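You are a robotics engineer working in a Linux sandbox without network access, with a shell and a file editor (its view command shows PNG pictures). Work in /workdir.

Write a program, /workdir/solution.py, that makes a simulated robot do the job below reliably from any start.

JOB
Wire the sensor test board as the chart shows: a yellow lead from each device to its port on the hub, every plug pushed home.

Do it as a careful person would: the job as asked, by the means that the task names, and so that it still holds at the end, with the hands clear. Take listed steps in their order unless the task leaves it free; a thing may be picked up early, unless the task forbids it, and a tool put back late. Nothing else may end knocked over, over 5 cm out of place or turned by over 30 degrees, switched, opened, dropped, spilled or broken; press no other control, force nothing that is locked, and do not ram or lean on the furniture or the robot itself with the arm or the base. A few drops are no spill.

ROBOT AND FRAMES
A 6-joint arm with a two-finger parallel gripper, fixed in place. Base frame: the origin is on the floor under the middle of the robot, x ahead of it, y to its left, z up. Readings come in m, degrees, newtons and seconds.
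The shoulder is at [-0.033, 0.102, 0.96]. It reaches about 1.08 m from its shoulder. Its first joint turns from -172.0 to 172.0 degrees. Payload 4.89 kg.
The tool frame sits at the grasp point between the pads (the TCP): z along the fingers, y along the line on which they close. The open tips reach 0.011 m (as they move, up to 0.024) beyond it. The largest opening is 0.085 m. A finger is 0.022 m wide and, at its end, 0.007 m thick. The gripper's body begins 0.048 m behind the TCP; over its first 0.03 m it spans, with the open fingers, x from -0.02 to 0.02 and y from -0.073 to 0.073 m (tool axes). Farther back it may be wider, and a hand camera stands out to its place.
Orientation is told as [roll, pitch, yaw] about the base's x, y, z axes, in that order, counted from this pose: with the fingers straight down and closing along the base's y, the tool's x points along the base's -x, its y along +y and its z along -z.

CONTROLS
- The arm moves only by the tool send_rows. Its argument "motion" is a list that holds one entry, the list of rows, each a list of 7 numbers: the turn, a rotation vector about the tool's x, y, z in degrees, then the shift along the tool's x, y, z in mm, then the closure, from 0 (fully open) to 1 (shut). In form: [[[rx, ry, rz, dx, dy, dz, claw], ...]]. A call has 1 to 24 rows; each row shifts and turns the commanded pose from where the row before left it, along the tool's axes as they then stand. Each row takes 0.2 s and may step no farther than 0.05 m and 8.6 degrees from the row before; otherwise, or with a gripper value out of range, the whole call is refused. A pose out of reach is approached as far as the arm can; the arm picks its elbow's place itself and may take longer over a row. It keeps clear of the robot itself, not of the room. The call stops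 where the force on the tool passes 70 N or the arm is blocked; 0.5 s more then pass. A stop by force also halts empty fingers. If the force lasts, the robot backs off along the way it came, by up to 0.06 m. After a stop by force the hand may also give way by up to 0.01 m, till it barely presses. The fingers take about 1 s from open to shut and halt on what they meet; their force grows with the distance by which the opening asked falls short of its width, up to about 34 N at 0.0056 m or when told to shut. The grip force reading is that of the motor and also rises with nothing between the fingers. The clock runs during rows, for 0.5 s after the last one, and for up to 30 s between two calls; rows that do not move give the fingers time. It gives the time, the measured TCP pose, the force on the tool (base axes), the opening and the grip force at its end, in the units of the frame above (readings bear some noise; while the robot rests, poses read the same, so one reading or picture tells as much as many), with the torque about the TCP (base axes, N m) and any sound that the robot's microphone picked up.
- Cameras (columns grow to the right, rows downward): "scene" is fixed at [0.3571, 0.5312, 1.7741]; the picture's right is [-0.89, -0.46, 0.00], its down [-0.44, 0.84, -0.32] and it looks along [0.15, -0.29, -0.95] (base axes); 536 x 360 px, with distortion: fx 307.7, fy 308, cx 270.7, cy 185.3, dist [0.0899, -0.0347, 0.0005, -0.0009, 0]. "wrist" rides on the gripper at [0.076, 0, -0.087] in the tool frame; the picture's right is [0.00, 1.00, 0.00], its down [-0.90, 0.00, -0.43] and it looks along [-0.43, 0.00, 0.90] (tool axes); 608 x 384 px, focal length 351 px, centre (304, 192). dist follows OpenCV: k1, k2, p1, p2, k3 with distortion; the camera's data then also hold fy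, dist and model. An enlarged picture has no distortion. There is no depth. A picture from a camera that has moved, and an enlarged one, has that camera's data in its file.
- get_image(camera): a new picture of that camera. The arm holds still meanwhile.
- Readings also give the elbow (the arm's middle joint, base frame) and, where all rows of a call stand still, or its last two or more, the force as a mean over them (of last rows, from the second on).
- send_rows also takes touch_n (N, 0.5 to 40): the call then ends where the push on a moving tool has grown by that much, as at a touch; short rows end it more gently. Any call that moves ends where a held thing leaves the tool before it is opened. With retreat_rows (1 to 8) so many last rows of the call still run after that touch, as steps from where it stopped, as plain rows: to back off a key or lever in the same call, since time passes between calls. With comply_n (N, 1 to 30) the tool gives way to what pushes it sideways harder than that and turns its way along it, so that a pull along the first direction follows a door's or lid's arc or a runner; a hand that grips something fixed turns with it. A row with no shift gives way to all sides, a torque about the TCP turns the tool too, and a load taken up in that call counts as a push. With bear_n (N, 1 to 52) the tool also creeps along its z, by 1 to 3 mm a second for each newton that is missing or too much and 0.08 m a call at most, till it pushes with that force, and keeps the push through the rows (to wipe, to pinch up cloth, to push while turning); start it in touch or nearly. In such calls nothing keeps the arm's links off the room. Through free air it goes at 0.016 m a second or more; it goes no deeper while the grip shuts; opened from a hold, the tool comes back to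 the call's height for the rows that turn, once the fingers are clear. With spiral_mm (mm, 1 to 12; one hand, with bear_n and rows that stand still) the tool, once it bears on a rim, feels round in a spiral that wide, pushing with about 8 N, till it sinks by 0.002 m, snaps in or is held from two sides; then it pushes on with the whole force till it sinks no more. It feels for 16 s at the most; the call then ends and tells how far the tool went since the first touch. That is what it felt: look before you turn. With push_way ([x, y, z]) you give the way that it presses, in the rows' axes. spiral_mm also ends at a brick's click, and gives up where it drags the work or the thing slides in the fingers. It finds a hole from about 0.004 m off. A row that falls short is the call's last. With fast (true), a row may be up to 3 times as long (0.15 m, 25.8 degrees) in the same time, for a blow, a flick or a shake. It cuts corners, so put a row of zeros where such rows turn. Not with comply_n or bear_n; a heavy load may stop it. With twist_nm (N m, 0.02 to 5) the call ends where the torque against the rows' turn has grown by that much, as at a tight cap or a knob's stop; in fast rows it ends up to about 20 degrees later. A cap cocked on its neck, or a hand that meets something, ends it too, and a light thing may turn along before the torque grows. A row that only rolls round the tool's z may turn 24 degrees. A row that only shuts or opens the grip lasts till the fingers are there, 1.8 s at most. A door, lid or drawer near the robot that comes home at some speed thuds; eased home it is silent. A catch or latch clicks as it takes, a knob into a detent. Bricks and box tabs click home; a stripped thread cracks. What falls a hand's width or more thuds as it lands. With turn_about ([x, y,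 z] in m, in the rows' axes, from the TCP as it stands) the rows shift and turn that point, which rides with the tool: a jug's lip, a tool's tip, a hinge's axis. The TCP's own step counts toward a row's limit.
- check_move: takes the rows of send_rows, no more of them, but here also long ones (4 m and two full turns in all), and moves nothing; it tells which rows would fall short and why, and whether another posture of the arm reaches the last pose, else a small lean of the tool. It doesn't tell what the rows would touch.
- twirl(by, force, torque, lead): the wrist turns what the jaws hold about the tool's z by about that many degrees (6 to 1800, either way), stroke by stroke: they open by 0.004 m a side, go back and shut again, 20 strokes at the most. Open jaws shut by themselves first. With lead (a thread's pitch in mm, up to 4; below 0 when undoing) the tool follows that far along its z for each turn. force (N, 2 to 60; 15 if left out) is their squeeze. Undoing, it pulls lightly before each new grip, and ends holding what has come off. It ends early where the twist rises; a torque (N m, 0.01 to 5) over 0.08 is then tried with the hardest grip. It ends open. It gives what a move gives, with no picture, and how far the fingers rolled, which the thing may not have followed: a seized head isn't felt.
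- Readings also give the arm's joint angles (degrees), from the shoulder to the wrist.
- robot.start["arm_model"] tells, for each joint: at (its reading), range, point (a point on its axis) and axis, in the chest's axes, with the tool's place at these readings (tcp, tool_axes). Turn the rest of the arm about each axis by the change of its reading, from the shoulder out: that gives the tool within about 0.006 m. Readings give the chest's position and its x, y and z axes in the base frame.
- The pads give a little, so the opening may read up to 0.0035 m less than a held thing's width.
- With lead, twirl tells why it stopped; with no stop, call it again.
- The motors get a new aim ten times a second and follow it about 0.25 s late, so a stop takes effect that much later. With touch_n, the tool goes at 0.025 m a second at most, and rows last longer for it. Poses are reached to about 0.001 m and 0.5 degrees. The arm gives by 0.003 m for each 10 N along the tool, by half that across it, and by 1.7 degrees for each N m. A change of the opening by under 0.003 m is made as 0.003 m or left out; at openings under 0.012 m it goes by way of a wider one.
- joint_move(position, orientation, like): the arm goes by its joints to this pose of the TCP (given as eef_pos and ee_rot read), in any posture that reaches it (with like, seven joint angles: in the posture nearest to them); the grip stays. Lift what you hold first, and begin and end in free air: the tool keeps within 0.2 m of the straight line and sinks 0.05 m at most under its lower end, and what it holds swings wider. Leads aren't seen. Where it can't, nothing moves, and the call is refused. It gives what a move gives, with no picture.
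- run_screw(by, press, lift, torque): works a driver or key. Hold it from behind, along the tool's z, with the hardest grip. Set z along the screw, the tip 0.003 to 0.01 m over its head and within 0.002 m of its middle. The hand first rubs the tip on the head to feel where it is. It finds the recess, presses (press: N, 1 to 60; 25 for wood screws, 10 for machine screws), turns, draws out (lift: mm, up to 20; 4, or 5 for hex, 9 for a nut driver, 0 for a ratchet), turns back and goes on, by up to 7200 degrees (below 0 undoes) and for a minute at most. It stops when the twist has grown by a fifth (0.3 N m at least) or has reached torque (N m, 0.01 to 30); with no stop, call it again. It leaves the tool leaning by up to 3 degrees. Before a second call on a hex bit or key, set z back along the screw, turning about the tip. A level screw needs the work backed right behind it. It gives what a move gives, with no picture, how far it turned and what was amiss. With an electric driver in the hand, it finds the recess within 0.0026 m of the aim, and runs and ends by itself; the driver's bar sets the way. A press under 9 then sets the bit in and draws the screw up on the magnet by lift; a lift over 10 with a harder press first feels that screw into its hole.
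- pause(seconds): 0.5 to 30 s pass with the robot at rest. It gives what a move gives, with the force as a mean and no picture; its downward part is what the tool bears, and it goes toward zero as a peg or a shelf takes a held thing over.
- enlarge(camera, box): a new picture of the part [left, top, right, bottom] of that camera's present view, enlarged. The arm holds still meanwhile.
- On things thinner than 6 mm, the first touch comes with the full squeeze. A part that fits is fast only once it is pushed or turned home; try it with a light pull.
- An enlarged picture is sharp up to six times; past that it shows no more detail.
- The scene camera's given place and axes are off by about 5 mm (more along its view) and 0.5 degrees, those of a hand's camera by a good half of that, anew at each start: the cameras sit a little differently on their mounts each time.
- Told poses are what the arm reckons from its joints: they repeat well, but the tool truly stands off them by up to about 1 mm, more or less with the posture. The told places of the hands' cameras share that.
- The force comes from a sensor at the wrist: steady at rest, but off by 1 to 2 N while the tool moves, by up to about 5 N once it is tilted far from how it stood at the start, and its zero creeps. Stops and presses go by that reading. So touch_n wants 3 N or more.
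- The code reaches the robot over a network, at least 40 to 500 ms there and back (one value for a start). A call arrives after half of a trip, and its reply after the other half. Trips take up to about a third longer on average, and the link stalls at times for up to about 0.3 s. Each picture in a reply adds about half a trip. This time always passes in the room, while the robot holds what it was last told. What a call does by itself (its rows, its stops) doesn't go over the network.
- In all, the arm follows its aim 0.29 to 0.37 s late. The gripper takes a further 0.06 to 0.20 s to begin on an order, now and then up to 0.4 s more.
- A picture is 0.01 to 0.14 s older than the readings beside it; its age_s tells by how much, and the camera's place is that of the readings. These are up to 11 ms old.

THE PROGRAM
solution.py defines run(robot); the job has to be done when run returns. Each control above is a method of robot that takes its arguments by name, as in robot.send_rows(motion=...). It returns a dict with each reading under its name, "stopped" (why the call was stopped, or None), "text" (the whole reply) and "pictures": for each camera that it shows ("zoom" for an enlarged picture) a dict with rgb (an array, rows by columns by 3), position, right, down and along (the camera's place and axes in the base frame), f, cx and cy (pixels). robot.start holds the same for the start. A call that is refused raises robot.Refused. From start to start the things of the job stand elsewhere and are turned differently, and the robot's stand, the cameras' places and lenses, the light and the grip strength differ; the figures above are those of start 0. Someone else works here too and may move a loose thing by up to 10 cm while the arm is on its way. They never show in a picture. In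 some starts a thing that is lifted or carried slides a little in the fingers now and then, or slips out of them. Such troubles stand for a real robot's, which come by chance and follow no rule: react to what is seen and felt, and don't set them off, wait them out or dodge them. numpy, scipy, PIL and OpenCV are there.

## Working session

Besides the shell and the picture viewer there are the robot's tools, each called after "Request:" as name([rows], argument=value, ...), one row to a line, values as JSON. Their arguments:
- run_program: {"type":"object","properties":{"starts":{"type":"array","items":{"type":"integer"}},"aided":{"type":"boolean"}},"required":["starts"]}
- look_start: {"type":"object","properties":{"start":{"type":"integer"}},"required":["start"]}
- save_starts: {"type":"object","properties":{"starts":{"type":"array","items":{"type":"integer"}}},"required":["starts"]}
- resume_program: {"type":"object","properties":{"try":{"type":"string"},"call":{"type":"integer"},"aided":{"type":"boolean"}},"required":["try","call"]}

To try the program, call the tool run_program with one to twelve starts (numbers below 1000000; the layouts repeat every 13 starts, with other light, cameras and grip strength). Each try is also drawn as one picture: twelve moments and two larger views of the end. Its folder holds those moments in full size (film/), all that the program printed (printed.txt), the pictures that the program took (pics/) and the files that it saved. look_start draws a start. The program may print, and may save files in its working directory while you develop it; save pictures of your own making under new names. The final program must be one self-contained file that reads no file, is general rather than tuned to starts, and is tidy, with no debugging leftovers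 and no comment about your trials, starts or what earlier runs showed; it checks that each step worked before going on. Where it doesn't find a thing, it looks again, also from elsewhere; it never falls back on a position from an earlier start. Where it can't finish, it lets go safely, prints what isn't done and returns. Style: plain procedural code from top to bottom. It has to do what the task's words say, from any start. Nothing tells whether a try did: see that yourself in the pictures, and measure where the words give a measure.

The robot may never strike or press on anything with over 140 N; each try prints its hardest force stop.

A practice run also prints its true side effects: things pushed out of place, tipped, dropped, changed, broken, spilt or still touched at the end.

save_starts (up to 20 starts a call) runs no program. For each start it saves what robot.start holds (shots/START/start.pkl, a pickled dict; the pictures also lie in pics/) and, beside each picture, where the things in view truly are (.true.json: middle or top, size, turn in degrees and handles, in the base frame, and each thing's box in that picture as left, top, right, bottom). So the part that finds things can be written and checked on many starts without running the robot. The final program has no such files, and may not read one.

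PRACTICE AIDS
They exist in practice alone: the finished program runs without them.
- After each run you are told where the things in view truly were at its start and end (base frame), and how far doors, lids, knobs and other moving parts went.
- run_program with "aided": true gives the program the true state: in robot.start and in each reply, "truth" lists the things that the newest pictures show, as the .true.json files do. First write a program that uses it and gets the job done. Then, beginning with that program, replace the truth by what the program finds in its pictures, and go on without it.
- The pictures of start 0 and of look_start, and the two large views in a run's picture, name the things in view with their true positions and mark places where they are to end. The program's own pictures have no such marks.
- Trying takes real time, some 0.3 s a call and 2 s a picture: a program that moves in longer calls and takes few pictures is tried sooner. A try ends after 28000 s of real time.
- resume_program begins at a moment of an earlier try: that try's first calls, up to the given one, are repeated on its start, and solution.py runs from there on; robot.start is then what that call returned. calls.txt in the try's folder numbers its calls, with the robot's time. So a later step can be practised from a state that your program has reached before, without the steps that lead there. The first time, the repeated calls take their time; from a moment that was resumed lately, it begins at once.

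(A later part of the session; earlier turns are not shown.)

View /workdir/v/m.png

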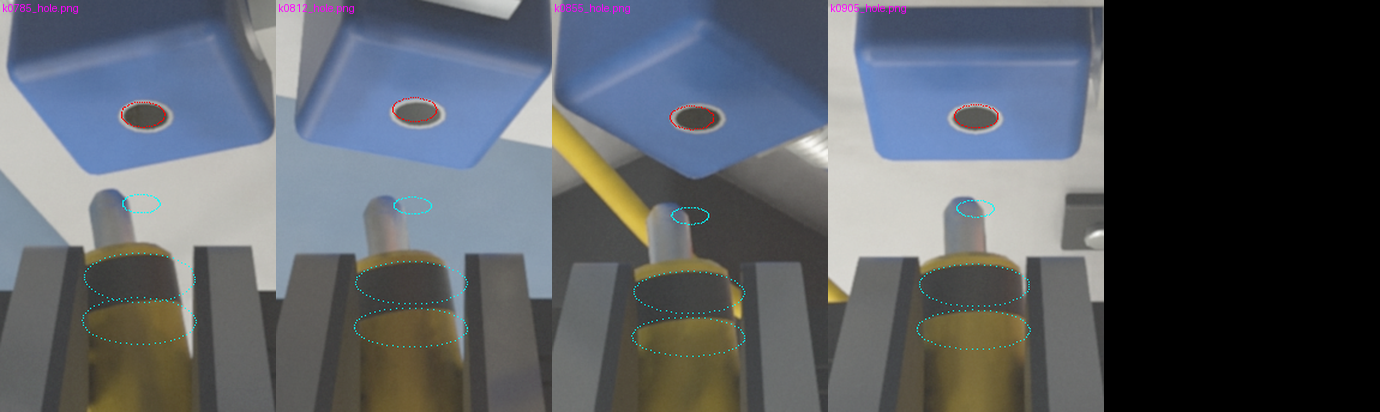

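```bash
cd /workdir && wc -l src/*.py && cat src/a_base.py src/b_move.py
```

```text
   81 src/a_base.py
   46 src/b_move.py
  147 src/b_plan.py
  253 src/c_see.py
  155 src/d_plug.py
  183 src/e_plan.py
  379 src/f_grip.py
  181 src/g_job.py
   63 src/z_drop.py
   39 src/z_main.py
    9 src/z_probe.py
   25 src/z_test1.py
   22 src/z_test2.py
   23 src/z_test3.py
   35 src/zz_debug.py
 1641 total
"""Wire the sensor test board: one yellow lead from each device to its port on the hub."""
from itertools import combinations, product
from types import SimpleNamespace

import cv2
import numpy as np
from scipy import ndimage
from scipy.optimize import least_squares, linear_sum_assignment
from scipy.spatial.transform import Rotation

UP = np.array([0.0, 0.0, 1.0])

# The board, in its own frame: x to the back, y to the left, origin amid the hub at socket level.
PORTS = {n + 1: (0.022 if n < 4 else -0.022, 0.066 - 0.044 * (n % 4)) for n in range(8)}
DEVICES = {"NEST A": (0.09, 0.135), "NEST B": (0.09, 0.045), "BELT": (0.09, -0.045),
           "READY": (0.09, -0.135), "AIR": (-0.09, 0.11), "GATE": (-0.09, 0.0),
           "CLAMP": (-0.09, -0.11)}
SOCKETS = {**PORTS, **DEVICES}
SOCKET_HEIGHT, SEAT = 0.0382, -0.0012
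PLATE_HEIGHT = 0.004

# The chart: its size, its lean, the hub drawing on it and the colours that stand for the devices.
CHART_SIZE = (0.42, 0.30)
CHART_LEAN = np.radians(30)
DRAWING_AT = (0.139, 0.138)
DRAWING_SIZE = (0.129, 0.078)
COLOURS = {"NEST A": (0.25, 0.48, 0.92), "NEST B": (1.05, 0.58, 0.2), "BELT": (0.98, 0.25, 0.28),
           "READY": (0.27, 0.76, 0.4), "AIR": (0.66, 0.68, 0.72), "GATE": (1.08, 1.08, 1.08),
           "CLAMP": (0.56, 0.31, 0.76), None: (0.28, 0.28, 0.3)}

# A plug, along its axis from the face that meets the socket.
PIN, BAND, BODY, TAIL = 0.009, (0.0025, 0.0071), 0.0273, 0.039
RADIUS = 0.0071
EDGES = (0.0022, 0.0082, 0.028)
DIPS = np.radians([-50, -25, 0, 25, 50, 70, 89])

# The hand.
LENS = np.array([0.0765, 0.0, -0.0868])
LENS_AXES = np.array([[0, 1, 0], [-0.9028, 0, -0.4301], [-0.4301, 0, 0.9028]]).T
FINGER_TIP, FINGER_HALF = 0.0235, 0.011
PICTURE = (608, 384)
JAWS = 0.026
HOVER = 0.085
TRIES = 10

S = SimpleNamespace()


class Trouble(Exception):
    """A step did not work."""


# ---------------------------------------------------------------- geometry

def unit(v):
    v = np.asarray(v, float)
    return v / np.maximum(np.linalg.norm(v, axis=-1, keepdims=True), 1e-12)


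def spin(angle):
    c, s = np.cos(angle), np.sin(angle)
    return np.array([[c, -s, 0], [s, c, 0], [0, 0, 1]])


def attitude(yaw, pitch, roll=0.0):
    """Tool axes as columns; a positive pitch lifts the camera's side of the hand."""
    return Rotation.from_euler("xyz", [roll, pitch, yaw], degrees=True).as_matrix() * [-1, 1, -1]


def on_board(x, y, z=0.0):
    return S.origin + spin(S.yaw) @ [x, y, z]


def to_board(points):
    return (np.asarray(points) - S.origin) @ spin(S.yaw)


def socket_at(name):
    return on_board(*SOCKETS[name])


# ---------------------------------------------------------------- moving

def note(reply):
    """Take over the readings of a reply, and keep what was heard."""
    S.reply = reply
    S.at = np.array(reply["eef_pos"], float)
    roll, pitch, yaw = reply["ee_rot"]
    S.axes = attitude(yaw, pitch, roll)
    S.heard += str(reply.get("heard") or "")
    log("HEARD", reply["heard"]) if reply.get("heard") and reply["heard"] != "snap" else None
    S.popped |= "pop" in str(reply.get("heard"))
    S.halt = reply["stopped"] or ("out of reach" if "out of reach" in reply["text"] else "")
    if S.halt:
        S.aim = (S.at, S.axes)


def glide(poses, step=0.035, turn=8.0, **options):
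    """Go through the poses on straight lines; tells whether the end was reached."""
    rows = []
    at, axes = S.aim
    for goal, goal_axes in poses:
        twist = Rotation.from_matrix(axes.T @ goal_axes).as_rotvec()
        n = int(np.ceil(max(np.linalg.norm(goal - at) / step, np.degrees(np.linalg.norm(twist)) / turn, 1e-6)))
        for k in range(n):
            now = axes @ Rotation.from_rotvec(twist * k / n).as_matrix()
            rows.append([float(v) for v in (*np.degrees(twist / n), *((goal - at) @ now * 1000 / n), S.claw)])
        at, axes = goal, goal_axes
    calls = -(-len(rows) // 24)
    for part in np.array_split(np.array(rows), calls):
        note(S.robot.send_rows(motion=[part.tolist()], **options))
        if S.halt:
            log("STOPPED", S.halt[:70], S.reply["contact_force"]) if options.get("touch_n", 0) < 10 or "reach" in S.halt else None
            return False
    S.aim = (at, axes)
    return True


def set_grip(width):
    S.claw = float(np.clip(1 - width / 0.085, 0, 1))
    note(S.robot.send_rows(motion=[[[0, 0, 0, 0, 0, 0, S.claw]]]))


def holding():
    return S.claw == 1 and 0.009 < S.reply["grip_width"] < 0.0175
```

```bash
cd /workdir && cat src/f_grip.py
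```

```text
# ---------------------------------------------------------------- gripping and plugging in

def take(plug, pose, start=0 * UP):
    """Grip a plug with the tool in the given pose, coming down at an offset from there, and lift it a little."""
    at, axes = pose
    face, way = (plug.face - at) @ axes, plug.way @ axes
    log("grip slant", round(np.degrees(np.arctan2(way[0], way[2]))), np.round(angles_of(axes, at)), np.round(to_board(plug.face), 3), np.round(plug.way, 2))
    back = unit(UP - 0.6 * axes[:, 2])
    travel(at + start + 0.035 * back, axes, headroom=0.14)
    for gap in (0.012, 0.0):
        close = fit_plug([look(plug.middle, 0.09)], plug.face, plug.way)
        log("recheck", close and (round(close.score, 2), np.round((close.middle - plug.middle) * 1000, 1)))
        if close is None or close.score < 0.45 or np.linalg.norm(close.middle - plug.middle) > 0.006:
            S.shunned.append(plug.middle)
            raise Trouble("the plug is no longer where it was seen")
        if close.score > 0.6:
            at, plug = at + close.middle - plug.middle, close
        glide([(at + start + (gap + 0.003) * back, axes), (at + start + gap * back, axes)], step=0.008)
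    if start.any():
        glide([(at, axes)], step=0.004, touch_n=8)
    set_grip(0)
    log("closed", S.reply["grip_width"], S.reply["grip_force"], S.reply["contact_force"])
    S.stray = plug.middle
    if holding():
        S.held = (face * [1, 0, 1], way)
        S.resting = [p for p in S.resting if not alike(p, plug, 0.008)]
        if in_open(plug):
            glide([(at + 0.03 * UP, axes)], step=0.012)
        elif not glide([(at + 0.13 * UP, axes)], step=0.004, touch_n=5) and holding():
            glide([(at + 0.004 * UP, axes)], step=0.004, touch_n=8)
            release()
            S.shunned.append(plug.middle)
            raise Trouble("another cord is caught with the plug")
    if not holding():
        raise Trouble("the plug was missed")


def held_upright():
    return abs(S.held[1][0]) < 0.3


def measure_hold(pushed):
    """Find how the held plug sits between the fingers, from the edges of its band and body."""
    face, way = S.held
    view = look(S.at + S.axes @ (face - 0.01 * way), 0.1)
    slant = np.arctan2(way[0], way[2])
    # Seen from behind, a slide looks like a shift to the side, and the shift is the likelier one.
    spread = (0.0008, 0.002, 0.14 if pushed else 0.05) if held_upright() else (0.004, 0.0012, 0.14)
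    changes = np.array(list(product(*(np.linspace(-3, 3, n) for n in (81, 13, 25)))))
    slide, side, turn = (changes * spread).T[..., None]
    ways = np.hstack([np.sin(slant + turn), 0 * turn, np.cos(slant + turn)])
    faces = face + 0.015 * (ways - way) + slide * way + side * np.cross([0, 1, 0], way)
    fronts = np.cross([0, 1, 0], ways) * np.sign(np.cross([0, 1, 0], way) @ (LENS - face))
    arc = np.radians(np.linspace(-50, 50, 7))[:, None]
    rim = 0.007 * (np.cos(arc) * fronts[:, None] + np.sin(arc) * [0, 1, 0])
    pixels_per_mm = view.f / 130
    red = cv2.GaussianBlur(np.log(view.rgb[..., 0] + 8), (0, 0), 0.35 * pixels_per_mm)
    rise = np.gradient(red, axis=0) * pixels_per_mm * (-1 if (way @ LENS_AXES)[1] > 0 else 1)
    steps = [sample(rise, project(view, view.tool_at + ((faces - s * ways)[:, None] + rim) @ view.tool_axes.T), 0).mean(-1)
             for s in EDGES]
    band = np.minimum(-steps[0], 1) + np.minimum(steps[1], 1)
    score = band + np.minimum(np.abs(steps[2]), 0.5) - 0.03 * dot(changes, changes)
    k = score.argmax()
    log("hold", np.round([slide[k, 0] * 1000, side[k, 0] * 1000, np.degrees(turn[k, 0])], 1), np.round([v[k] for v in steps], 2))
    keep("hold", (view, S.held, (faces[k], ways[k])))
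    if min(-steps[0][k], steps[1][k]) > 0.18:
        S.held = (faces[k], ways[k])


def see_socket(name):
    """The socket's place as the camera shows it now, or as surveyed if its hole does not stand out."""
    view = look(socket_at(name) + 0.01 * UP, 0.1)
    step = 0.0002
    grid = plane_grid(socket_at(name), np.eye(3)[0], np.eye(3)[1], (0.0075, 0.0075), step)
    patch = plane_grid(np.zeros(3), np.eye(3)[0], np.eye(3)[1], (0.0055, 0.0055), step)
    hole = np.clip((np.linalg.norm(patch, axis=-1) - 0.0031) / 0.0005 + 0.5, 0, 1)
    score, place = best_match(flatten(view, view.rgb.mean(2), grid), hole)
    log("hole", round(score, 2), np.round((grid[place] - socket_at(name)) * 1000, 1))
    keep("hole", view)
    return grid[place] if score > 0.8 and np.linalg.norm(grid[place] - socket_at(name)) < 0.0013 else socket_at(name)


def pose_over(place, hold, axes):
    """The tool pose, turned like the given axes, that has a plug upright with its face at the place."""
    places, turns = poses_for(place, -UP, hold, range(0, 360, 2))
    k = dot(turns[:, :, 1], axes[:, 1]).argmax()
    return places[k], turns[k]


def sweep(at, axes, attempt):
    """Circle the pin just over its socket, to shed the cords under the plug and push away those near the hole."""
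    middle = at + (PIN + 0.002) * UP
    angles = 2.4 * attempt + (-1) ** attempt * np.radians(np.arange(0, 451, 30))
    for radius in (0.012, 0.009, 0.006):
        circle = middle + radius * direction(angles, 0)
        if np.isfinite(strain(circle, np.array([axes] * len(circle)), 0.016)).all():
            glide([(circle[0] + 0.007 * UP, axes)], step=0.008)
            glide([(circle[0] - 0.005 * UP, axes)], step=0.0015, touch_n=4)
            rise = (S.at[2] + 0.002 - middle[2]) * UP
            glide([(place + rise, axes) for place in (circle[0], *circle, middle)], step=0.007)
            log("NOTE swept", radius, np.round(rise[2] * 1000, 1))
            return


def feel_length(height):
    """The pin stood beside the hole with the tool this far above its aim: that tells how far the plug sticks out."""
    excess = height - PIN + SEAT
    if held_upright() and 0.002 < abs(excess) < 0.012:
        log("NOTE length", round(excess * 1000, 1))
        S.held = (S.held[0] + excess * S.held[1], S.held[1])


def find_hole(at, axes):
    """Lower the pin where it should enter, then to either side of that, until it sinks in; gives the shift or None."""
    heights = []
    for shift in (0, 0.0028, -0.0028, 0.0056, -0.0056):
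        place = at + shift * unit(np.cross(UP, axes[:, 1]))
        clear = np.clip(heights[-1] + 0.004, 0.015, 0.025) if heights else 0.015
        glide([(np.array([*S.at[:2], at[2] + clear + 0.001]), axes), (place + clear * UP, axes)], step=0.006)
        glide([(place - 0.008 * UP, axes)], step=0.002, touch_n=10)
        log("touch" if S.at[2] - at[2] < 0.0075 and not shift else "NOTE probe", shift, np.round((S.at - at) * 1000, 1), S.heard)
        heights.append(S.at[2] - at[2])
        if heights[-1] < 0.0075:
            return shift
    feel_length(sorted(heights)[1])
    return None


def push_home(name, at, axes, insist):
    """Push the held plug into the socket below it; tells whether it snapped in."""
    S.heard = ""
    shift = find_hole(at, axes)
    if shift is not None and "snap" not in S.heard:
        glide([(S.at - 0.015 * UP, axes)], step=0.002, touch_n=22)
        log("pushed", np.round((S.at - at) * 1000, 1), S.heard or "NOSNAP")
    if "snap" in S.heard:
        return True
    height = S.at[2] - at[2]
    if not (insist or shift is not None and abs(shift) < 0.003 and height < 0.0047):
        return False
    if pin_caught():
        return press_shoulder(name)
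    if shift is not None:
        feel_length(height + 0.001)
    return False


def pin_caught():
    """Whether the held plug's pin is in a hole: it then resists a small move to either side."""
    at, axes = S.at + 0.0005 * UP, S.axes
    pushes = []
    for side in (1, -1):
        glide([(at + side * 0.003 * axes[:, 1], axes)] * 3)
        pushes.append(S.reply["contact_force"] @ axes[:, 1])
    glide([(at, axes)])
    log("NOTE caught", np.round(pushes, 1))
    return pushes[1] - pushes[0] > 10.5


def release():
    """Ease off and open the fingers a little."""
    glide([(S.at + 0.0005 * UP, S.axes)])
    set_grip(JAWS)
    S.held = None


def withdraw():
    """Draw the open fingers back from a plug and up."""
    back = -S.axes[:, 2]
    glide([(S.at + 0.02 * back + 0.01 * UP, S.axes), (S.at + 0.05 * back + 0.07 * UP, S.axes)], step=0.015)


def grip_from_behind(name, rise=0.0):
    """Bring the open fingers upright over a plug that stands in this socket, and shut them."""
    at, axes = pose_over(socket_at(name) + (SEAT + rise) * UP, upright(), S.axes)
    glide([(at + 0.003 * UP, axes), (at, axes)], step=0.01, turn=5.0)
    set_grip(0)
    log("regrip", S.reply["grip_width"], S.reply["contact_force"])


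def press_shoulder(name):
    """Let a half-inserted plug find its own line, and push on its shoulder; tells whether it snapped in."""
    release()
    grip_from_behind(name, 0.027)
    S.heard = ""
    glide([(S.at - 0.02 * UP, S.axes)], step=0.002, touch_n=28)
    log("SHOULDER", S.heard, np.round(S.at[2] - S.origin[2], 4))
    if "snap" in S.heard:
        return True
    release()
    grip_from_behind(name, 0.005)
    if not holding():
        raise Trouble("the plug fell out of its socket")
    S.held = upright()
    return False


def plug_in(name, toward):
    """Push the held plug home and open the fingers; each further try has the hand turned another way."""
    tried = []
    for attempt in range(9):
        places, turns, cost = insertions(S.held, name, toward)
        cost += sum(np.clip(turns[:, :, 1] @ closing - 0.7, 0, 1) * 4 for closing in tried)
        if not np.isfinite(cost.min()):
            raise Trouble("the plug cannot be brought to its socket as it is held")
        at, axes = places[cost.argmin()], turns[cost.argmin()]
        log("insert", name, round(cost.min(), 2), np.round(angles_of(axes, at)))
        travel(at + HOVER * UP, axes, headroom=0.12)
        measure_hold(attempt > 0)
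        at, axes = pose_over(socket_at(name) + SEAT * UP, S.held, axes)
        glide([(at + 0.028 * UP, axes), (at + 0.025 * UP, axes)], step=0.016)
        if S.halt or not holding():
            raise Trouble("the plug did not get to its socket")
        at, axes = pose_over(see_socket(name) + SEAT * UP, S.held, axes)
        if attempt:
            sweep(at, axes, attempt)
            keep("swept", look(socket_at(name) + 0.01 * UP, 0.1))
        if push_home(name, at, axes, attempt % 3 == 2):
            S.seated.append(name)
            release()
            return
        snap("failed")
        tried.append(axes[:, 1])
        glide([(S.at + 0.02 * UP, S.axes)], step=0.005)
    raise Trouble("the plug did not go home")


def pull_out(name):
    """With the fingers open round a seated plug or just above it: grip it from behind and pull it out."""
    grip_from_behind(name)
    if not holding() or S.reply["grip_width"] > 0.0155:
        raise Trouble("the seated plug was not gripped cleanly")
    S.heard, others_popped = "", S.popped
    glide([(S.at + 0.018 * UP, S.axes)], step=0.003, touch_n=35)
    log("pulled", S.heard, S.halt[:40])
    if "pop" not in S.heard and S.halt:
        raise Trouble("the plug did not come out")
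    S.seated.remove(name)
    S.held, S.popped = upright(), others_popped


def lift_lead():
    """Raise the held plug, from another side where its lead catches; tells whether the lead came clear."""
    for k in range(6):
        inward = unit((S.chest - S.at) * [1, 1, 0])
        tops = np.array([[*S.at[:2], S.table + height] + shift * inward
                         for height in (0.45, 0.4, 0.35, 0.3, 0.2) for shift in (0, 0.05, 0.1, 0.15)])
        top = tops[arm_at(tops + 0.04 * UP, np.array([S.axes] * len(tops)))[2].argmax()]
        first = np.array([*S.at[:2], max(S.at[2], S.table + 0.15)])
        clear = glide([(first, S.axes), (top, S.axes)], step=0.004, touch_n=5 + 0.3 * k)
        if not holding():
            raise Trouble("the plug slipped out of the fingers")
        if clear or "out of reach" in S.halt:
            return True
        lower = np.array([*S.at[:2], max(S.at[2] - 0.05, min(S.at[2], S.table + 0.15))])
        glide([(lower, S.axes)], step=0.01)
        if lower[2] > S.table + 0.14:
            glide([(lower + 0.05 * direction(2.4 * k, 0), S.axes)], step=0.004, touch_n=4)
    return False


def lay_out(name, port, spot):
    """Lift the whole lead and trail its free plug over the spot, in line with the port, on the way to a socket."""
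    at, axes, cost = insertions(S.held, name, spot)
    inward = unit((socket_at(port) - spot) * [1, 1, 0])
    over = at - socket_at(name) + spot - 0.05 * cord_side(S.held, axes) - (0.02 if name == port else 0.06) * inward
    path = [over + 0.32 * UP, over + 0.25 * UP, over + 0.08 * inward + 0.225 * UP]
    k = (cost + 10 * sum(~arm_at(places, axes)[2] for places in path)).argmin()
    crosses_board = to_board(S.at)[1] * np.sign(to_board(spot)[1]) < 0.15
    travel(path[0][k], axes[k], headroom=0.42 if crosses_board else 0.34)
    note(S.robot.pause(seconds=1.5))
    glide([(places[k], axes[k]) for places in path[1:]] + [(at[k] + HOVER * UP, axes[k])], step=0.02)
    S.stray = spot
    if not holding():
        raise Trouble("the plug slipped out of the fingers")


def put_down(choices):
    """Lay the held plug flat at the best of the given places, and let go."""
    options = []
    now = S.axes @ S.held[1]
    for plug in choices:
        at, axes = poses_for(plug.face + 0.001 * UP, plug.way, S.held, (0, 180))
        cost = strain(at, axes, JAWS, slack=0.003) + 0.4 * (2 - axes[:, :, 1] @ S.axes[:, 1] - plug.way @ now)
        if np.isfinite(cost.min()):
            cost += 2 * crowding(plug) + 2 * np.linalg.norm(plug.face - S.at) + awkwardness(plug) + sum(
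                np.exp(-np.linalg.norm(plug.face - tried) / 0.02) for tried in S.landings)
            options.append((cost.min(), at[cost.argmin()], axes[cost.argmin()], plug))
    if not options:
        raise Trouble("there is no place to lay the plug")
    cost, at, axes, plug = min(options, key=lambda option: option[0])
    log("PUT DOWN", round(cost, 2), np.round(to_board(plug.face), 3), np.round(plug.way, 2))
    travel(at + 0.02 * UP, axes, headroom=0.06)
    glide([(at, axes)], step=0.004, touch_n=5)
    release()
    withdraw()
    S.stray = plug.middle
    S.landings.append(plug.face)
    return plug


def drag_aside(plug, others):
    """Draw a plug that lies against something aside by its cord; gives it as it should lie then, or None."""
    side = 0.035 * unit(np.cross(UP, plug.way))
    shift = max((side, -side), key=lambda s: room_at(plug.middle + np.outer([0.4, 1], s) + 0.015 * UP, others).min())
    for back, depth, turn in product(np.arange(0.048, 0.09, 0.008), (0.01, 0.005), (0, 180)):
        cord = plug.face - back * plug.way
        floor = lying(cord, plug.way).face[2] - RADIUS
        at = np.array([*cord[:2], max(cord[2] - depth, floor + 0.0005) + FINGER_TIP])
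        axes = attitude(heading_yaw(plug.way) + turn, 0)
        if np.isfinite(strain(np.array([at, at + shift + 0.005 * UP]), np.array([axes] * 2), JAWS, others, 0.001)).all():
            log("NOTE drag", back, depth, turn, np.round(shift, 3))
            travel(at + 0.04 * UP, axes, headroom=0.14)
            glide([(at, axes)], step=0.004, touch_n=6)
            set_grip(0)
            log("NOTE cord", S.reply["grip_width"])
            glide([(S.at + 0.008 * UP, axes), (S.at + shift + 0.008 * UP, axes)], step=0.004, touch_n=6)
            release()
            withdraw()
            S.stray = plug.middle + shift
            return SimpleNamespace(middle=plug.middle + shift, way=plug.way, views=0)
    return None


def beside_board(side):
    """Places for a loose lead's plug next to the board."""
    return [lying(on_board(x, side * y), spin(S.yaw) @ direction(np.radians(heading * side), 0))
            for x, y, heading in product((-0.07, -0.02, 0.03, 0.08), (0.22, 0.26), (-40, -65, -90))]


def round_socket(name, side):
    """Places on one side of the board for the free plug of a lead that is in this socket."""
    ways = direction(np.radians(np.arange(0, 360, 12)), 0)
    places = [lying(socket_at(name) + 0.215 * way + TAIL * spin(turn) @ way, spin(turn) @ way)
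              for way in ways for turn in (0, 0.45, -0.45, 0.9, -0.9)]
    return [p for p in places if abs(to_board(p.face)[0]) < 0.12 and side * to_board(p.face)[1] > 0.16]


def fresh(plug):
    """Whether the plug has given trouble less than twice where it lies."""
    return sum(np.linalg.norm(plug.middle - place) < 0.012 for place in S.shunned) < 2


def confirm(plugs, within=0.02):
    """The first of the plugs that a close look bears out and the others round it, or None."""
    for plug in filter(fresh, plugs):
        seen = inspect(plug.middle, heading_yaw(plug.way), 0.2)
        sure = [p for p in seen if p.score > 0.72 or plug.views > 1 and p.score + plug.score > 1.3 and alike(p, plug, 0.003)]
        nearest = min(sure, key=lambda p: np.linalg.norm(p.middle - plug.middle), default=None)
        if nearest and np.linalg.norm(nearest.middle - plug.middle) < within:
            return nearest, [p for p in seen if p is not nearest and p.score > 0.65]
        if not sure and plug.views > 1 and plug.score > 0.78:
            return plug, []
        S.shunned += [plug.middle] * 2
    return None


def pick_up(plug, others, name, toward, places):
    """Grip a plug so that it can go into the socket; one that lies badly is first moved to one of the places."""
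    for _ in range(4):
        pose = plan_grip(plug, others, name, toward)[1]
        if pose:
            return take(plug, pose)
        pose, start = plan_grip(plug, others)[1], 0 * UP
        if pose is None:
            pose, start = slide_in(plug, others)
        if pose:
            take(plug, pose, start)
        moved = put_down(places) if pose else drag_aside(plug, others)
        if moved is None:
            break
        found = confirm([moved], 0.08)
        if not found:
            raise Trouble("the plug is not where it was put")
        plug, others = found
    S.shunned += [plug.middle] * 2
    raise Trouble("the plug cannot be gripped where it lies")
```

```bash
cd /workdir && cat src/g_job.py src/z_main.py src/zz_debug.py build.py
```

```text
# ---------------------------------------------------------------- the job

def half_wired():
    return [device for device, port in S.pairs.items() if (device in S.seated) != (port in S.seated)]


def unfinished():
    return [device for device in DEVICES if device not in S.seated or S.pairs[device] not in S.seated]


def over_board(side):
    return [on_board(x, side * y) for y in (0.1, -0.1) for x in (-0.06, 0.08)]


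def search(places, doubt):
    """Look at the places in turn for a plug whose doubt is under 1; gives it and the others round it, or None."""
    for place in places:
        plugs = inspect(np.array([*place[:2], S.table + 0.015]), -80 * np.sign(to_board(place)[1]), 0.4, 0.32)
        found = confirm(sorted((p for p in plugs if doubt(p) < 1), key=lambda p: doubt(p) - 2 * p.score))
        if found:
            return found
    return None


def take_lead(first, port, side):
    """Grip a loose lead by a plug, a dropped lead before a fresh one; gives the spot for its other plug."""
    found = None
    if S.stray is not None or S.fallen:
        places = [on_board(0, side * 0.22) if S.stray is None else S.stray, *over_board(side)]
        found = search(places, lambda p: rested(p) + 0.5 * (not in_open(p)))
    S.fallen = False
    plugs = take_stock(side)
    spot = landing(port, side)

    def cost(plug):
        grip = plan_grip(plug, [p for p in plugs if p is not plug], first, spot)[0]
        return min(grip, 5) + 8 * np.linalg.norm(plug.face - spot) + 10 * max(0.8 - plug.score, 0)

    found = found or confirm(sorted(plugs, key=cost))
    if not found:
        plugs = take_stock(-side)
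        found = confirm(sorted(plugs, key=cost))
    table = [on_board(x, side * y) for y in (0.3, -0.3, 0.45, -0.45) for x in (-0.07, 0.15)]
    found = found or search(over_board(side) + table, lambda p: 0.5 * (not in_open(p)))
    if not found:
        S.shunned.clear()
        raise Trouble("no loose lead was found")
    plug, others = found
    pick_up(plug, others, first, spot, beside_board(np.sign(to_board(plug.face)[1])))
    if S.setbacks and not lift_lead():
        raise Trouble("the lead is caught")
    return spot


def take_back(name):
    """Pull a half-wired lead out by the plug in this socket, and lift it clear of the others."""
    at, axes = poses_for(socket_at(name) + SEAT * UP, -UP, upright(), range(0, 360, 10))
    heading = spin(S.yaw) @ direction(np.pi / 2 + 1.1 * S.setbacks, 0)
    k = (strain(at, axes, JAWS) + strain(at + 0.3 * UP, axes, JAWS).clip(0, 2) + 3 * (axes[:, :, 1] @ heading) ** 2).argmin()
    travel(at[k] + HOVER * UP, axes[k], headroom=0.14)
    if not glide([(at[k] + 0.003 * UP, axes[k])], step=0.005, touch_n=10):
        raise Trouble("the fingers did not get down to the seated plug")
    pull_out(name)
    if not lift_lead():
        plug_in(name, S.landings[-1])
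        S.stray = S.landings[-1]
        raise Trouble("the lead is caught")


def finish_lead(device, port):
    """Find the free plug of the lead that is in the port, and push it into the device."""
    def doubt(plug):
        out = (plug.face - socket_at(port)) * [1, 1, 0]
        if rested(plug) or np.linalg.norm(out) > 0.345 or len(half_wired()) > 1 and not in_open(plug):
            return np.inf
        untied = 0.7 * (not tethered(plug, views)) if in_open(plug) else 0.1
        return untied + 1 - unit(plug.way * [1, 1, 0]) @ unit(out)

    side = np.sign(to_board(S.stray)[1])
    views, plugs = scan_side(side)
    places = [S.stray, on_board(0.1, 0.22 * side), on_board(-0.1, 0.22 * side)]
    found = search(places, doubt) or search(places + over_board(side), lambda p: doubt(p) / 2.11)
    snap("lying")
    if not found:
        S.stray = None
        raise Trouble("the lead's free plug was not found")
    S.resting += [p for p in plugs if np.linalg.norm(p.middle - found[0].middle) > 0.012]
    pick_up(*found, device, socket_at(port), round_socket(port, side))
    plug_in(device, socket_at(port))
    withdraw()
    snap("done")


def empty_sockets(yaws, pitch):
    """Those of the sockets thought to be filled in which no plug shows, as seen from three sides."""
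    shares = []
    for yaw in yaws:
        travel(*vantage(S.origin + 0.02 * UP, np.degrees(S.yaw) + yaw, pitch, 0.44, 135)[0])
        view = look(S.origin + 0.02 * UP, 0.52)
        keep("check", view)
        row = []
        for name in S.seated:
            front = unit((view.at - socket_at(name)) * [1, 1, 0])
            rim = RADIUS * np.array([spin(angle) @ front for angle in (-0.6, 0, 0.6)])
            points = socket_at(name) + rim + np.array([0.014, 0.019, 0.024])[:, None, None] * UP
            row.append(sample(view.yellow, project(view, points)).mean())
        shares.append(row)
    log("check", S.seated, np.round(np.array(shares, float) * 9).astype(int).tolist())
    return [name for name, seen in zip(S.seated, np.transpose(shares)) if np.sum(seen < 0.5) >= 2]


def check_plugs():
    """Strike the plugs that have come out from the list; if one was heard to, look twice for it."""
    empty = empty_sockets((0, 85, -85), 8)
    if S.popped and not empty:
        empty = empty_sockets((-45, 45, 120), -12)
    S.seated, S.popped = [name for name in S.seated if name not in empty], False
    S.fallen |= any({device, port} & set(empty) and not {device, port} & set(S.seated) for device, port in S.pairs.items())


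def let_go():
    """After trouble: set down what the hand still holds beside the hub, open it and rise."""
    if S.held and S.reply["grip_width"] > 0.0015:
        side = 1 if to_board(S.at if S.stray is None else S.stray)[1] > 0 else -1
        S.stray = on_board(0, side * 0.2, -SOCKET_HEIGHT)
        at, axes = poses_for(S.stray + 0.03 * UP, -UP, S.held, range(0, 360, 10))
        cost = np.minimum(strain(at, axes, JAWS), 9) - axes[:, :, 1] @ S.axes[:, 1]
        glide(route((at[cost.argmin()], axes[cost.argmin()]), 0.12), step=0.005, turn=3.0, touch_n=7)
        glide([(np.array([*S.at[:2], at[cost.argmin(), 2] - 0.025]), S.axes)], step=0.004, touch_n=4)
    release()
    withdraw()


def wire(device, port):
    """Bring the lead of a device on from where it stands: first into the port, then into the device."""
    side = np.sign(PORTS[port][1] if abs(PORTS[port][1]) > 0.04 else DEVICES[device][1] or PORTS[port][1])
    if port not in S.seated or S.stray is None:
        first = port
        if device in S.seated or port in S.seated:
            spot = landing(port, side)
            take_back(device if device in S.seated else port)
        else:
            # Among other leads only an upright hand keeps clear, so the grip is changed in the device's socket.
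            first = port if len(S.seated) < 6 else device
            spot = take_lead(first, port, side)
        lay_out(first, port, spot)
        plug_in(first, spot)
        if first != port:
            pull_out(first)
            plug_in(port, spot)
        withdraw()
    finish_lead(device, port)


def connect(device, port):
    """Wire one device, with fresh tries after trouble."""
    S.landings, S.shunned, S.stray = [], [], None
    for S.attempt in range(TRIES):
        log("=====", device)
        dump(f"S{S.reply['time_s']:04.0f}.pkl")
        try:
            return wire(device, port)
        except Trouble as trouble:
            log("TROUBLE", trouble)
            snap("trouble")
            S.setbacks += 1
            let_go()
        if S.popped:
            check_plugs()
        if S.attempt % 4 == 3 and port in S.seated:
            S.stray = None
    return None


def turn_of(device):
    """Sort key: outer ports come first, and of these and of the rest those that another lead will lie over."""
    port = S.pairs[device]
    over = [rod_distance(socket_at(port), socket_at(other), socket_at(S.pairs[other])) for other in DEVICES if other != device]
    return abs(PORTS[port][1]) < 0.04, min(over)


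def work():
    """Wire the devices in turn: a lead that is half in comes first, one that would not go in comes last."""
    failures = dict.fromkeys(DEVICES, 0)
    for _ in range(16):
        todo = [device for device in unfinished() if failures[device] < 2]
        if not todo:
            return
        device = min(todo, key=lambda d: (failures[d], d not in half_wired(), turn_of(d)))
        connect(device, S.pairs[device])
        failures[device] += device in unfinished()
        if S.popped or not unfinished():
            check_plugs()


def run(robot):
    S.robot, S.chest, S.focal = robot, np.array(robot.start["chest position"]), robot.start["pictures"]["wrist"]["f"]
    S.table, S.origin, S.chart = S.chest[2] - 0.22, None, None
    S.mount, S.balance = np.zeros(6), np.ones(3)
    S.claw, S.held, S.heard, S.popped = 0.0, None, "", False
    S.seated, S.sides, S.resting, S.stray, S.fallen = [], {}, [], None, False
    S.setbacks, S.attempt = 0, 0
    note(robot.start)
    S.aim = (S.at, S.axes)
    try:
        survey_board()
        S.pairs = read_chart()
        log("board", np.round(S.origin, 3), round(np.degrees(S.yaw)), S.pairs)
        set_grip(JAWS)
        take_stock(-1)
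        work()
    except (Trouble, robot.Refused) as trouble:
        print("Stopped:", trouble)
        let_go()
    for device in unfinished():
        print("Not done: the lead of", device)
    log("SEATED", len(S.seated))
    dump("Send.pkl")




def log(*a):
    with open("log.txt", "a") as f:
        print(f"[{S.reply['time_s'] if hasattr(S, 'reply') else 0:.0f}]", *a, file=f)


def dump(name='S.pkl'):
    import pickle
    pickle.dump({k: v for k, v in vars(S).items() if k != 'robot'}, open(name, 'wb'))


def snap(tag):
    from PIL import Image
    if not hasattr(S, 'scene'):
        S.scene = {k: v for k, v in S.robot.get_image(camera='scene')['pictures']['scene'].items() if k != 'rgb'}
    p = S.scene
    d = S.origin - p['position']; z = d @ p['along']
    u = p['cx'] + p['f'] * (d @ p['right']) / z; v = p['cy'] + p['f'] * (d @ p['down']) / z; w = p['f'] * 0.4 / z
    r = S.robot.enlarge(camera='scene', box=[max(0, int(u - w)), max(0, int(v - w * .67)), min(536, int(u + w)), min(360, int(v + w * .67))])
    Image.fromarray(r['pictures']['zoom']['rgb']).save(f"s{S.reply['time_s']:04.0f}_{tag}.png")


def keep(tag, data):
    import pickle
    pickle.dump(data, open(f"k{S.reply['time_s']:04.0f}_{tag}.pkl", 'wb'))


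def resume(robot, path, **more):
    import pickle
    vars(S).update(pickle.load(open('/workdir/runs/' + path, 'rb')))
    S.robot = robot
    vars(S).update(more)
    note(robot.start)
    S.aim = (S.at, S.axes)
import sys,glob,re
main=sys.argv[1]
parts=sorted(glob.glob('/workdir/src/[a-y]_*.py'))
s=''.join(open(p).read() for p in parts)+open('/workdir/src/'+main).read()
s+=open('/workdir/src/zz_debug.py').read()
open('/workdir/solution.py','w').write(s)
```

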